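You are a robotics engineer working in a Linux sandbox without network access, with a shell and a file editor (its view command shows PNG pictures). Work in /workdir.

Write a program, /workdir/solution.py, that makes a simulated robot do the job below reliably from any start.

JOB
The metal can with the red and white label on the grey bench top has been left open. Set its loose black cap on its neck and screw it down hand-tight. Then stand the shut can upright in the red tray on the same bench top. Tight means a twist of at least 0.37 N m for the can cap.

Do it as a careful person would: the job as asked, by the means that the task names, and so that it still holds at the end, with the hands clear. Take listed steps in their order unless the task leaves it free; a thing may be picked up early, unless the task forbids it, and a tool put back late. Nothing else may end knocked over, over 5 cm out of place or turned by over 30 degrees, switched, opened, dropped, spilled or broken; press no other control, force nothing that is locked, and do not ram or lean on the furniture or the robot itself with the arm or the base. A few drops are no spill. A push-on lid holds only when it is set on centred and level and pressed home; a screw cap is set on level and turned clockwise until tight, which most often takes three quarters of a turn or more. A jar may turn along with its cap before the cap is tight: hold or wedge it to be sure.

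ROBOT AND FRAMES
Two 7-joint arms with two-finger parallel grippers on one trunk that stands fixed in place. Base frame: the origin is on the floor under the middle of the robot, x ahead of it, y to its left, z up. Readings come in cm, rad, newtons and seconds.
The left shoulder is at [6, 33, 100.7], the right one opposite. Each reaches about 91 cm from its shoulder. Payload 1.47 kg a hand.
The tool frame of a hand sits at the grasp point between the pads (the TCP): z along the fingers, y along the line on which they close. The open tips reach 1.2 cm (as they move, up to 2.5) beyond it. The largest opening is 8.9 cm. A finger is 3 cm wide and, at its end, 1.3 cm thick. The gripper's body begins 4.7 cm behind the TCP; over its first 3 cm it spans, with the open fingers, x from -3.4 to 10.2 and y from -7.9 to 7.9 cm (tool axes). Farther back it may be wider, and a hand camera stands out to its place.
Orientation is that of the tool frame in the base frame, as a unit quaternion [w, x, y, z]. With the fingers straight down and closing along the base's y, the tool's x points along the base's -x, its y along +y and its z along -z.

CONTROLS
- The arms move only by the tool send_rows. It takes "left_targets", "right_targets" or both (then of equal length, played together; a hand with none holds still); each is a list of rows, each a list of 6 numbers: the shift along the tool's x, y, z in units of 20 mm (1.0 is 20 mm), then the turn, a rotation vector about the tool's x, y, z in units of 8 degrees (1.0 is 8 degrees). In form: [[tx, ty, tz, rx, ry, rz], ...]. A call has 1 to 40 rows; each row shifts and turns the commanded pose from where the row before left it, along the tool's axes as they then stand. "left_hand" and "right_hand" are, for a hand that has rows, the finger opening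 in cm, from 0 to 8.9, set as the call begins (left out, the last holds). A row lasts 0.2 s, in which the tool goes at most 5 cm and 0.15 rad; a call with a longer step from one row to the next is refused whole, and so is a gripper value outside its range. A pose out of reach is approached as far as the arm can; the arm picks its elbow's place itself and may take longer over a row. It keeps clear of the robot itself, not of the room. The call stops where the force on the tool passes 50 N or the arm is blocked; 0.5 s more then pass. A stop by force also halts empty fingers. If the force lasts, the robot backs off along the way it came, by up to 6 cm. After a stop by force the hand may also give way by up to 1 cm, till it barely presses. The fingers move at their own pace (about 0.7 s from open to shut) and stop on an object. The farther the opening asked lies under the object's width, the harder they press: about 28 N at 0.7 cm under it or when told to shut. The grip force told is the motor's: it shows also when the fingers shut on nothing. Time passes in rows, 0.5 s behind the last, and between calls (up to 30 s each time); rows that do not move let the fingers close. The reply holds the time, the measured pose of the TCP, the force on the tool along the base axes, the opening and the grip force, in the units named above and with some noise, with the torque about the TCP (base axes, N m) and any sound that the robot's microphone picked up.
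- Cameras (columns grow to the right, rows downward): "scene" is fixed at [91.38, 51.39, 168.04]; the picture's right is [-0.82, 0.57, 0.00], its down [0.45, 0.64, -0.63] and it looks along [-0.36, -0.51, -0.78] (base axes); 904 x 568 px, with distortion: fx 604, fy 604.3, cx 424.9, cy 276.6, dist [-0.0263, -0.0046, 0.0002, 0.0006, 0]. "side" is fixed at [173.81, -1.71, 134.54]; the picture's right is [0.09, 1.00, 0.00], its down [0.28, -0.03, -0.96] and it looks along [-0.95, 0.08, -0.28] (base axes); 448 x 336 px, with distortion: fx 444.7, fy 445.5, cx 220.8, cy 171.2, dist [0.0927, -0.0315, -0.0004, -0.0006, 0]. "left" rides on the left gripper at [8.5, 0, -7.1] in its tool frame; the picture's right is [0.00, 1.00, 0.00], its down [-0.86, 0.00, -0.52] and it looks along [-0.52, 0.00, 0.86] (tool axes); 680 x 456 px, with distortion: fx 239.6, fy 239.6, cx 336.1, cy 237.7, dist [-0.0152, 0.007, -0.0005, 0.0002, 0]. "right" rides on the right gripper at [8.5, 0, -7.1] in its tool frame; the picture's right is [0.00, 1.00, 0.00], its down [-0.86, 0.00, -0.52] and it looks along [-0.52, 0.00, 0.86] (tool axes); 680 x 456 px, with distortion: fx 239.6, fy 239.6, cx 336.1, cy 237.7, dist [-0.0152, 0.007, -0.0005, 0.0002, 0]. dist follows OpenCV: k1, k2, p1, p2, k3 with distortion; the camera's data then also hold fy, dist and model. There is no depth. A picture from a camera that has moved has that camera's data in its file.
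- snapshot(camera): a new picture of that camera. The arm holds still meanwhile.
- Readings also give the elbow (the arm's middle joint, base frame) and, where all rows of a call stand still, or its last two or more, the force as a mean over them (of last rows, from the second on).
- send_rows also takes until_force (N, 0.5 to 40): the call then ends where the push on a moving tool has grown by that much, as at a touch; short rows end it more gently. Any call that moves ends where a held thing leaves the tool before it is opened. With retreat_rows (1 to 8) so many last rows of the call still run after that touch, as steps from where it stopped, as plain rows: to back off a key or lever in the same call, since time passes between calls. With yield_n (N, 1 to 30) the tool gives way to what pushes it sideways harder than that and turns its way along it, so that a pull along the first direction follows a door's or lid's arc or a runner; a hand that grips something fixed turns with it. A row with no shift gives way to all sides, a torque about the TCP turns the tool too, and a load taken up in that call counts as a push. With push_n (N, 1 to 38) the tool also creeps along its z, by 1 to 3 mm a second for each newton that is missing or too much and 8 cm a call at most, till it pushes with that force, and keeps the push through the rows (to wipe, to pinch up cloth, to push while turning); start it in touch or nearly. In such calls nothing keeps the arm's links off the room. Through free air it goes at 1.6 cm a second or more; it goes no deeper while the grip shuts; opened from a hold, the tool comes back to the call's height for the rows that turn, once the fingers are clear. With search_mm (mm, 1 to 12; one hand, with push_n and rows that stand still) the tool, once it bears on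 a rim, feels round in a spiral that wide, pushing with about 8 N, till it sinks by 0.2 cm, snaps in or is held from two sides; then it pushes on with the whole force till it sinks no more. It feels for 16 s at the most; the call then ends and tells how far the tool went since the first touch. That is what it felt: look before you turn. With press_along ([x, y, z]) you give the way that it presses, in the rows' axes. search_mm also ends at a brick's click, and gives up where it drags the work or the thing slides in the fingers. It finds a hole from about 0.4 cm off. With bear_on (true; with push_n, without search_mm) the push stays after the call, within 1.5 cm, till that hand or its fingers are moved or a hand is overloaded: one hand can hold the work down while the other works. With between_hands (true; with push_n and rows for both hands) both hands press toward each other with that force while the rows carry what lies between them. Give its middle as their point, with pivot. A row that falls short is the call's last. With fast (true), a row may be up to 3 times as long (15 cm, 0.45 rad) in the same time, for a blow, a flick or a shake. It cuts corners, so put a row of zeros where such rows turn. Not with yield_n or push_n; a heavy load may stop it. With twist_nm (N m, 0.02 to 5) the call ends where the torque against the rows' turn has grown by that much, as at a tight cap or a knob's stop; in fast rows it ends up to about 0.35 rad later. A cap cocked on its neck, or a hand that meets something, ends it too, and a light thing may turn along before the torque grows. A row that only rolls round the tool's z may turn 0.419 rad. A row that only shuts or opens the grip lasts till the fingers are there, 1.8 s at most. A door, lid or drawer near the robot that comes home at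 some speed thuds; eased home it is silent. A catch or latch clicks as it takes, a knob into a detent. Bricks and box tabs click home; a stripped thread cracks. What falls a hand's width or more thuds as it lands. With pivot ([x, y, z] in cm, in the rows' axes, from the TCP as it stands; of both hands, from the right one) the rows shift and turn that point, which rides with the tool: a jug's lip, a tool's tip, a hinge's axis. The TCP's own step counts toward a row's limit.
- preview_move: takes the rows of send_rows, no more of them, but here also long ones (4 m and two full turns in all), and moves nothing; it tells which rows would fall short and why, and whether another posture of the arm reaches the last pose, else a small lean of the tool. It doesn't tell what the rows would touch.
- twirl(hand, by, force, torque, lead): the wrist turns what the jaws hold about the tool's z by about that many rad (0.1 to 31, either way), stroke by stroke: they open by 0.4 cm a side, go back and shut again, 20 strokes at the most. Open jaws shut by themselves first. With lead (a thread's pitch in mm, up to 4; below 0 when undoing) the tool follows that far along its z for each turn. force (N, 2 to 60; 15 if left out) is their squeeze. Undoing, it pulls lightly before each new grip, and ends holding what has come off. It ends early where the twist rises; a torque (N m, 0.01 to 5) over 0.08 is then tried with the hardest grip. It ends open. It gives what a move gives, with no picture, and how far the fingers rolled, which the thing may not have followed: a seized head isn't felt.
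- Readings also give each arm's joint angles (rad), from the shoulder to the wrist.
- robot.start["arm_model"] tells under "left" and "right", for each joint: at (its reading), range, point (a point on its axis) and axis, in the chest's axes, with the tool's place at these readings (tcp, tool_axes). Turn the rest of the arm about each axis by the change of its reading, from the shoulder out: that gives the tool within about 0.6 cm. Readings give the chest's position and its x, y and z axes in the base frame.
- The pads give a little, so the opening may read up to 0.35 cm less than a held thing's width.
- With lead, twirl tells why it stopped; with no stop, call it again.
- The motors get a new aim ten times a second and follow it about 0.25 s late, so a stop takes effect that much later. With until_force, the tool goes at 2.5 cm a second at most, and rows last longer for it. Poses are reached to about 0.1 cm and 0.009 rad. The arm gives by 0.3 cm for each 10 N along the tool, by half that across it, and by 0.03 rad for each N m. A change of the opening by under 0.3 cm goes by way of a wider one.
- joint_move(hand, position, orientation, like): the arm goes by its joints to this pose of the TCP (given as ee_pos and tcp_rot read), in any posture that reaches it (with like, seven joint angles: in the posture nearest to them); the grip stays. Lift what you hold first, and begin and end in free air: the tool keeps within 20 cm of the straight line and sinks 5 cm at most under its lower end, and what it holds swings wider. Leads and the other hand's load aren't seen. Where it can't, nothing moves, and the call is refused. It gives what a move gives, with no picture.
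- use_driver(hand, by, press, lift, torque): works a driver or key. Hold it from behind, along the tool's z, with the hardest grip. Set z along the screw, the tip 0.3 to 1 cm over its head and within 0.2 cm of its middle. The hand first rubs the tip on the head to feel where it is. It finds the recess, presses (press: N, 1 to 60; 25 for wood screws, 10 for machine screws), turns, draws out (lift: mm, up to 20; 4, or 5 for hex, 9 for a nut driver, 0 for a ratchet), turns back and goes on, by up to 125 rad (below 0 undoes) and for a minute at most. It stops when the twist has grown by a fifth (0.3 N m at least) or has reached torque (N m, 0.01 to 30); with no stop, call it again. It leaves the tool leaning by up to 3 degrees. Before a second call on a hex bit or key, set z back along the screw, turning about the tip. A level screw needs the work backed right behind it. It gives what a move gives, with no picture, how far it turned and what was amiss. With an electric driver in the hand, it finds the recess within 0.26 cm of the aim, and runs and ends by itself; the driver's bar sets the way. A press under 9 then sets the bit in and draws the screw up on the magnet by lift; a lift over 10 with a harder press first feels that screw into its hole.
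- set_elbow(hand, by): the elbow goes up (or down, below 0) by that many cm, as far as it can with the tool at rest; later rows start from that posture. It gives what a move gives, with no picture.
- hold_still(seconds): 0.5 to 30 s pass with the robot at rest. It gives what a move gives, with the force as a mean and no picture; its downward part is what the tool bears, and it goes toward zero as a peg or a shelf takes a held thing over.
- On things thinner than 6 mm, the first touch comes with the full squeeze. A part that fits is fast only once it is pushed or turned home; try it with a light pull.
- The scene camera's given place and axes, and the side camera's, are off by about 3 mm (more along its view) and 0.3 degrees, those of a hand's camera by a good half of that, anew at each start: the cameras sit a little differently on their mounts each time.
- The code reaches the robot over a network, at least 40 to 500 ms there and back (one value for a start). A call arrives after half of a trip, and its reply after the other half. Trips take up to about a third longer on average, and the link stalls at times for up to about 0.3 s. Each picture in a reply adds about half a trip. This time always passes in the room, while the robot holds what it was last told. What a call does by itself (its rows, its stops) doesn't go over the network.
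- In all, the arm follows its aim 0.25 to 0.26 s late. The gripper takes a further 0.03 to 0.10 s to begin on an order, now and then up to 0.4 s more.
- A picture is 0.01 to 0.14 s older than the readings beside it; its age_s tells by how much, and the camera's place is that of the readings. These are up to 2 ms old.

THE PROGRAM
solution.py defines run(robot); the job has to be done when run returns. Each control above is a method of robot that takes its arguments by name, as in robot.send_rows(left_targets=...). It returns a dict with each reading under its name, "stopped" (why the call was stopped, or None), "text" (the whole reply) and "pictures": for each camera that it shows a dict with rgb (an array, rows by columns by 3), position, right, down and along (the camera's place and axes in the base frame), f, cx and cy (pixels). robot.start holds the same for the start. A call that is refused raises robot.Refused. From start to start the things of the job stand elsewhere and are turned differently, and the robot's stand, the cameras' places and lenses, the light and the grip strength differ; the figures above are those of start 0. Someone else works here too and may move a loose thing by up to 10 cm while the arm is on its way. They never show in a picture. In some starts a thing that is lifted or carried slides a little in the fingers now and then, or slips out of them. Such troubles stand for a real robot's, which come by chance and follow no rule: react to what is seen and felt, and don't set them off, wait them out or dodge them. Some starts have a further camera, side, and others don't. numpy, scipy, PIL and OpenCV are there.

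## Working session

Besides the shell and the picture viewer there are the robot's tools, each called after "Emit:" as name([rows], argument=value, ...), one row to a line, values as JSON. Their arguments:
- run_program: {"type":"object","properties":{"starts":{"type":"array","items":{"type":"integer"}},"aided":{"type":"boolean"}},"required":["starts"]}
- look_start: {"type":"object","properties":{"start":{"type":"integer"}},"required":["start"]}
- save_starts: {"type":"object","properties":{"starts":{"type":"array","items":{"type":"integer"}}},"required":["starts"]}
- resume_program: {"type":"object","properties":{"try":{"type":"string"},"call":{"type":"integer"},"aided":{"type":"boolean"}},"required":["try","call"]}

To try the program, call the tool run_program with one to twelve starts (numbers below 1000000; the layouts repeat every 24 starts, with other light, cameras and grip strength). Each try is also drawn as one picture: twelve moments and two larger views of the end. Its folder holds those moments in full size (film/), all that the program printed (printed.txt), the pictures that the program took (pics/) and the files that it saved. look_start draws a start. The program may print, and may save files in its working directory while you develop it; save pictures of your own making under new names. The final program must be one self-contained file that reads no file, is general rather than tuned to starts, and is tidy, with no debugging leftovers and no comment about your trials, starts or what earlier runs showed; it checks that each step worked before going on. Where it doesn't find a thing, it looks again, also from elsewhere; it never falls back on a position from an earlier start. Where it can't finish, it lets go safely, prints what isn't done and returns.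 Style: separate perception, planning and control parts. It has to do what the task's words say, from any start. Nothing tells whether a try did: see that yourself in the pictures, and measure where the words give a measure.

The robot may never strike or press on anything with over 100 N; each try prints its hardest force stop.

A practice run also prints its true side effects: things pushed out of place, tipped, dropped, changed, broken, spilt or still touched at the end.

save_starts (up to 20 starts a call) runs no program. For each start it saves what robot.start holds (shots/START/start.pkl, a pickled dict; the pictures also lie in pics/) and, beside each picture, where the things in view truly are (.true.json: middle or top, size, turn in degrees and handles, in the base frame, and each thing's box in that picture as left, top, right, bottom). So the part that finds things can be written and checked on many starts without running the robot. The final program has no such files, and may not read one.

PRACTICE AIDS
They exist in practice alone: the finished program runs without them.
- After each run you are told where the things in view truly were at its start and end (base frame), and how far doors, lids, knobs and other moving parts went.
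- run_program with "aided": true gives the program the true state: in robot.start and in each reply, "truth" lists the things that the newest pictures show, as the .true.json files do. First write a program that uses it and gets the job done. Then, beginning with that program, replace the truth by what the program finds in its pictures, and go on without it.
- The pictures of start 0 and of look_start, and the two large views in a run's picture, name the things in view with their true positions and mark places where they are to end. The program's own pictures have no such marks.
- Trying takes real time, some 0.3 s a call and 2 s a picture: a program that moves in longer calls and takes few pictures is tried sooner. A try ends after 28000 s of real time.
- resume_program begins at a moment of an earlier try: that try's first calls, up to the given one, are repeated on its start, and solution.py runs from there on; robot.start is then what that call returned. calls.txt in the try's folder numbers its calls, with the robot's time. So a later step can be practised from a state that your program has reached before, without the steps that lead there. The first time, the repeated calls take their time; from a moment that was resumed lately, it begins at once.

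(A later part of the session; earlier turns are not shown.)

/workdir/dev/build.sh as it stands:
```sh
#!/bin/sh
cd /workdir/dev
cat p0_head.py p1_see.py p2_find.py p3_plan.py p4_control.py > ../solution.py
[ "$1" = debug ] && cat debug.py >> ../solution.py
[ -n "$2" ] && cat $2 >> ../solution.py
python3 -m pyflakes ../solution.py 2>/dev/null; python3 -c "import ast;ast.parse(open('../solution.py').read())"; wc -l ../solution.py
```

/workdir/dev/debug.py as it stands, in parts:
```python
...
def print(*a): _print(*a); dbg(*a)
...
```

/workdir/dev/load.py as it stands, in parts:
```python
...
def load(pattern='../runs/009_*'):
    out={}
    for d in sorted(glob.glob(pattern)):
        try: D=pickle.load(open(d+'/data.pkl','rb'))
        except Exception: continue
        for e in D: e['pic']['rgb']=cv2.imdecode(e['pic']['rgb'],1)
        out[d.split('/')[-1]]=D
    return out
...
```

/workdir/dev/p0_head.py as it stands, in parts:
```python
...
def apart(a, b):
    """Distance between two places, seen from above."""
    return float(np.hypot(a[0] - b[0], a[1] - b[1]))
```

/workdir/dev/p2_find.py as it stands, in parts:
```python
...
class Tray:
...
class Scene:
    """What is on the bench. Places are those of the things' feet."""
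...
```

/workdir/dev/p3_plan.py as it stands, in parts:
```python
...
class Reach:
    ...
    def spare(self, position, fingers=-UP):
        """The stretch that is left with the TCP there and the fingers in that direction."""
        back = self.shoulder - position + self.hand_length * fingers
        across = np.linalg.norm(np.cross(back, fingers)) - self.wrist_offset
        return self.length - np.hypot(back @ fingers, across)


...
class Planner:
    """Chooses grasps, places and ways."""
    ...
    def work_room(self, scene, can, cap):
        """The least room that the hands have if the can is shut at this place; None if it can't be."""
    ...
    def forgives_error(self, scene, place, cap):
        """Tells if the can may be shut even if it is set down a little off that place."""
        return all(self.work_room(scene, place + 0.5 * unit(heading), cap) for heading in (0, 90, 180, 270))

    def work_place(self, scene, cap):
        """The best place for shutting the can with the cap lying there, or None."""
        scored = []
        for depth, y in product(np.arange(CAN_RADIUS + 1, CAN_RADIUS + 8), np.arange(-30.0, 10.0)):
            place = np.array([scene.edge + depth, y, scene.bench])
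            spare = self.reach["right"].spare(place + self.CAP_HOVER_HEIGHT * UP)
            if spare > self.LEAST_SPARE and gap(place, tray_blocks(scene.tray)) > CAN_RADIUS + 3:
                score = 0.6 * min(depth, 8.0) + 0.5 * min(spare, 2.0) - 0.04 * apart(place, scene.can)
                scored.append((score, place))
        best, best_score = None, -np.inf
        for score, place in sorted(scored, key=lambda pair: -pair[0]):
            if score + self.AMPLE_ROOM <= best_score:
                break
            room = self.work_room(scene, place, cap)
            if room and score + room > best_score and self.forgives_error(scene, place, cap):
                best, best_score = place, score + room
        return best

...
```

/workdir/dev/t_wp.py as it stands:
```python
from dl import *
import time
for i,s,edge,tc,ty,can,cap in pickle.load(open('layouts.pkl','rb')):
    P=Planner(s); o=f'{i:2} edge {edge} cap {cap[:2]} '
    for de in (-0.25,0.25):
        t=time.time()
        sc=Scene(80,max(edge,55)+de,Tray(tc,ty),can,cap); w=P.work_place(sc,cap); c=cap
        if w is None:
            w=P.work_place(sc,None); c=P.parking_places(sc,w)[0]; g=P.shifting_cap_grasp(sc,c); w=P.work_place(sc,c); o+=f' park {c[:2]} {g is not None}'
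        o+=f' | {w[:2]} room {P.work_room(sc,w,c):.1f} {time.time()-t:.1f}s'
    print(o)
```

```bash
cd /workdir/dev; sed -i 's/place + 0.5 \* unit(heading), cap) for heading in (0, 90/place + 0.4 * unit(heading), cap) for heading in (0, 90/' p3_plan.py; export OMP_NUM_THREADS=1 OPENBLAS_NUM_THREADS=1; python3 t_wp.py; python3 - <<'E'
from dl import *
for i,s,edge,tc,ty,can,cap in pickle.load(open('layouts.pkl','rb')):
    if i not in (4,12): continue
    P=Planner(s); sc=Scene(80,60.25,Tray(tc,ty),can,cap); print(i,can,cap,tc,ty)
    for x in (65.25,66.25):
        print(x,[(y,round(P.reach['right'].spare(np.array([x,y,100.8])),1),round(P.work_room(sc,np.array([x,y,80]),cap) or 0,1)) for y in range(-8,2)])
E
```

```text
 0 edge 60 cap [ 71.88 -20.57]  | [66.75 -7.  ] room 3.5 3.3s | [66.25 -7.  ] room 3.5 3.9s
 1 edge 50 cap [ 67.12 -25.99]  | [ 62.75 -12.  ] room 3.5 0.6s | [ 63.25 -12.  ] room 3.5 0.6s
 2 edge 60 cap [ 72.37 -24.38]  | [ 67.75 -11.  ] room 3.4 1.7s | [ 68.25 -11.  ] room 3.3 2.3s
 3 edge 55 cap [ 66.82 -14.65]  | [62.75  0.  ] room 3.5 2.0s | [63.25  0.  ] room 3.5 3.4s
 4 edge 60 cap [ 72.71 -14.5 ]  | [ 66.75 -30.  ] room 3.0 8.0s | [ 66.25 -30.  ] room 3.3 8.5s
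 5 edge 55 cap [ 66.89 -19.27]  | [63.75 -3.  ] room 3.5 0.6s | [63.25 -2.  ] room 3.5 0.6s
 6 edge 55 cap [ 66.68 -20.17]  | [64.75 -5.  ] room 3.5 4.4s | [64.25 -5.  ] room 3.5 4.0s
 7 edge 60 cap [ 71.55 -25.22]  | [ 67.75 -11.  ] room 3.5 1.1s | [ 68.25 -11.  ] room 3.5 2.9s
 8 edge 60 cap [ 71.97 -19.78]  | [65.75 -7.  ] room 3.5 2.6s | [66.25 -7.  ] room 3.4 3.1s
 9 edge 60 cap [ 71.31 -20.2 ]  | [66.75 -7.  ] room 3.5 2.8s | [66.25 -7.  ] room 3.5 4.1s
10 edge 55 cap [ 67.22 -20.2 ]  | [ 59.75 -11.  ] room 1.3 2.1s | [ 60.25 -11.  ] room 1.3 1.7s
11 edge 60 cap [ 71.89 -25.2 ]  | [ 67.75 -11.  ] room 3.5 1.2s | [ 68.25 -11.  ] room 3.5 1.8s
12 edge 60 cap [ 72.18 -14.25]  | [ 67.75 -30.  ] room 2.3 6.6s | [ 67.25 -30.  ] room 2.5 9.4s
13 edge 60 cap [ 72.35 -20.25]  | [66.75 -7.  ] room 3.5 4.5s | [66.25 -8.  ] room 3.4 4.4s
14 edge 55 cap [ 66.92 -15.25]  | [62.75 -1.  ] room 3.5 1.1s | [63.25 -1.  ] room 3.5 1.7s
15 edge 60 cap [ 71.89 -15.18]  | [64.75 -3.  ] room 3.5 8.6s | [65.25 -4.  ] room 3.0 7.5s
16 edge 60 cap [ 71.65 -14.72]  | [64.75 -3.  ] room 3.4 6.6s | [ 65.25 -30.  ] room 3.1 6.9s
17 edge 55 cap [ 66.63 -19.29]  | [63.75 -4.  ] room 3.5 4.3s | [64.25 -5.  ] room 3.5 3.4s
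18 edge 60 cap [ 71.59 -20.38]  | [66.75 -7.  ] room 3.5 2.5s | [66.25 -7.  ] room 3.5 2.9s
19 edge 60 cap [ 71.63 -20.01]  | [65.75 -9.  ] room 1.6 3.9s | [65.25 -9.  ] room 1.7 4.1s
20 edge 55 cap [ 67.28 -25.47]  | [64.75 -5.  ] room 3.5 1.1s | [64.25 -4.  ] room 3.5 1.3s
21 edge 60 cap [ 71.55 -20.54]  | [66.75 -7.  ] room 3.5 3.4s | [66.25 -7.  ] room 3.5 3.5s
22 edge 65 cap [ 76.98 -24.72]  park [ 74.75 -40.  ] True | [ 70.75 -24.  ] room 3.5 6.3s park [ 73.25 -42.  ] True | [ 71.25 -26.  ] room 3.5 4.5s
23 edge 60 cap [ 71.54 -24.69]  | [ 67.75 -11.  ] room 2.6 4.1s | [ 68.25 -11.  ] room 2.4 4.7s
4 [88.1 -1.5 80. ] [ 72.71 -14.5   80.  ] [70.9 22.6 80. ] -43.0
65.25 [(-8, np.float64(3.0), 0), (-7, np.float64(2.6), 0), (-6, np.float64(2.2), 1.3), (-5, np.float64(1.9), 2.2), (-4, np.float64(1.5), 2.8), (-3, np.float64(1.1), 3.5), (-2, np.float64(0.6), 0), (-1, np.float64(0.2), 0), (0, np.float64(-0.2), 0), (1, np.float64(-0.7), 0)]
66.25 [(-8, np.float64(2.1), 0), (-7, np.float64(1.8), 0), (-6, np.float64(1.4), 0), (-5, np.float64(1.0), 1.4), (-4, np.float64(0.6), 0), (-3, np.float64(0.2), 0), (-2, np.float64(-0.2), 0), (-1, np.float64(-0.6), 0), (0, np.float64(-1.1), 0), (1, np.float64(-1.5), 0)]
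12 [83.6 -0.6 80. ] [ 72.18 -14.25  80.  ] [71.  47.4 80. ] -54.0
65.25 [(-8, np.float64(3.0), 0), (-7, np.float64(2.6), 0), (-6, np.float64(2.2), 0), (-5, np.float64(1.9), 1.6), (-4, np.float64(1.5), 2.3), (-3, np.float64(1.0), 3.2), (-2, np.float64(0.6), 0), (-1, np.float64(0.2), 0), (0, np.float64(-0.3), 0), (1, np.float64(-0.7), 0)]
66.25 [(-8, np.float64(2.1), 0), (-7, np.float64(1.8), 0), (-6, np.float64(1.4), 0), (-5, np.float64(1.0), 0), (-4, np.float64(0.6), 0), (-3, np.float64(0.2), 0), (-2, np.float64(-0.2), 0), (-1, np.float64(-0.6), 0), (0, np.float64(-1.1), 0), (1, np.float64(-1.5), 0)]
```

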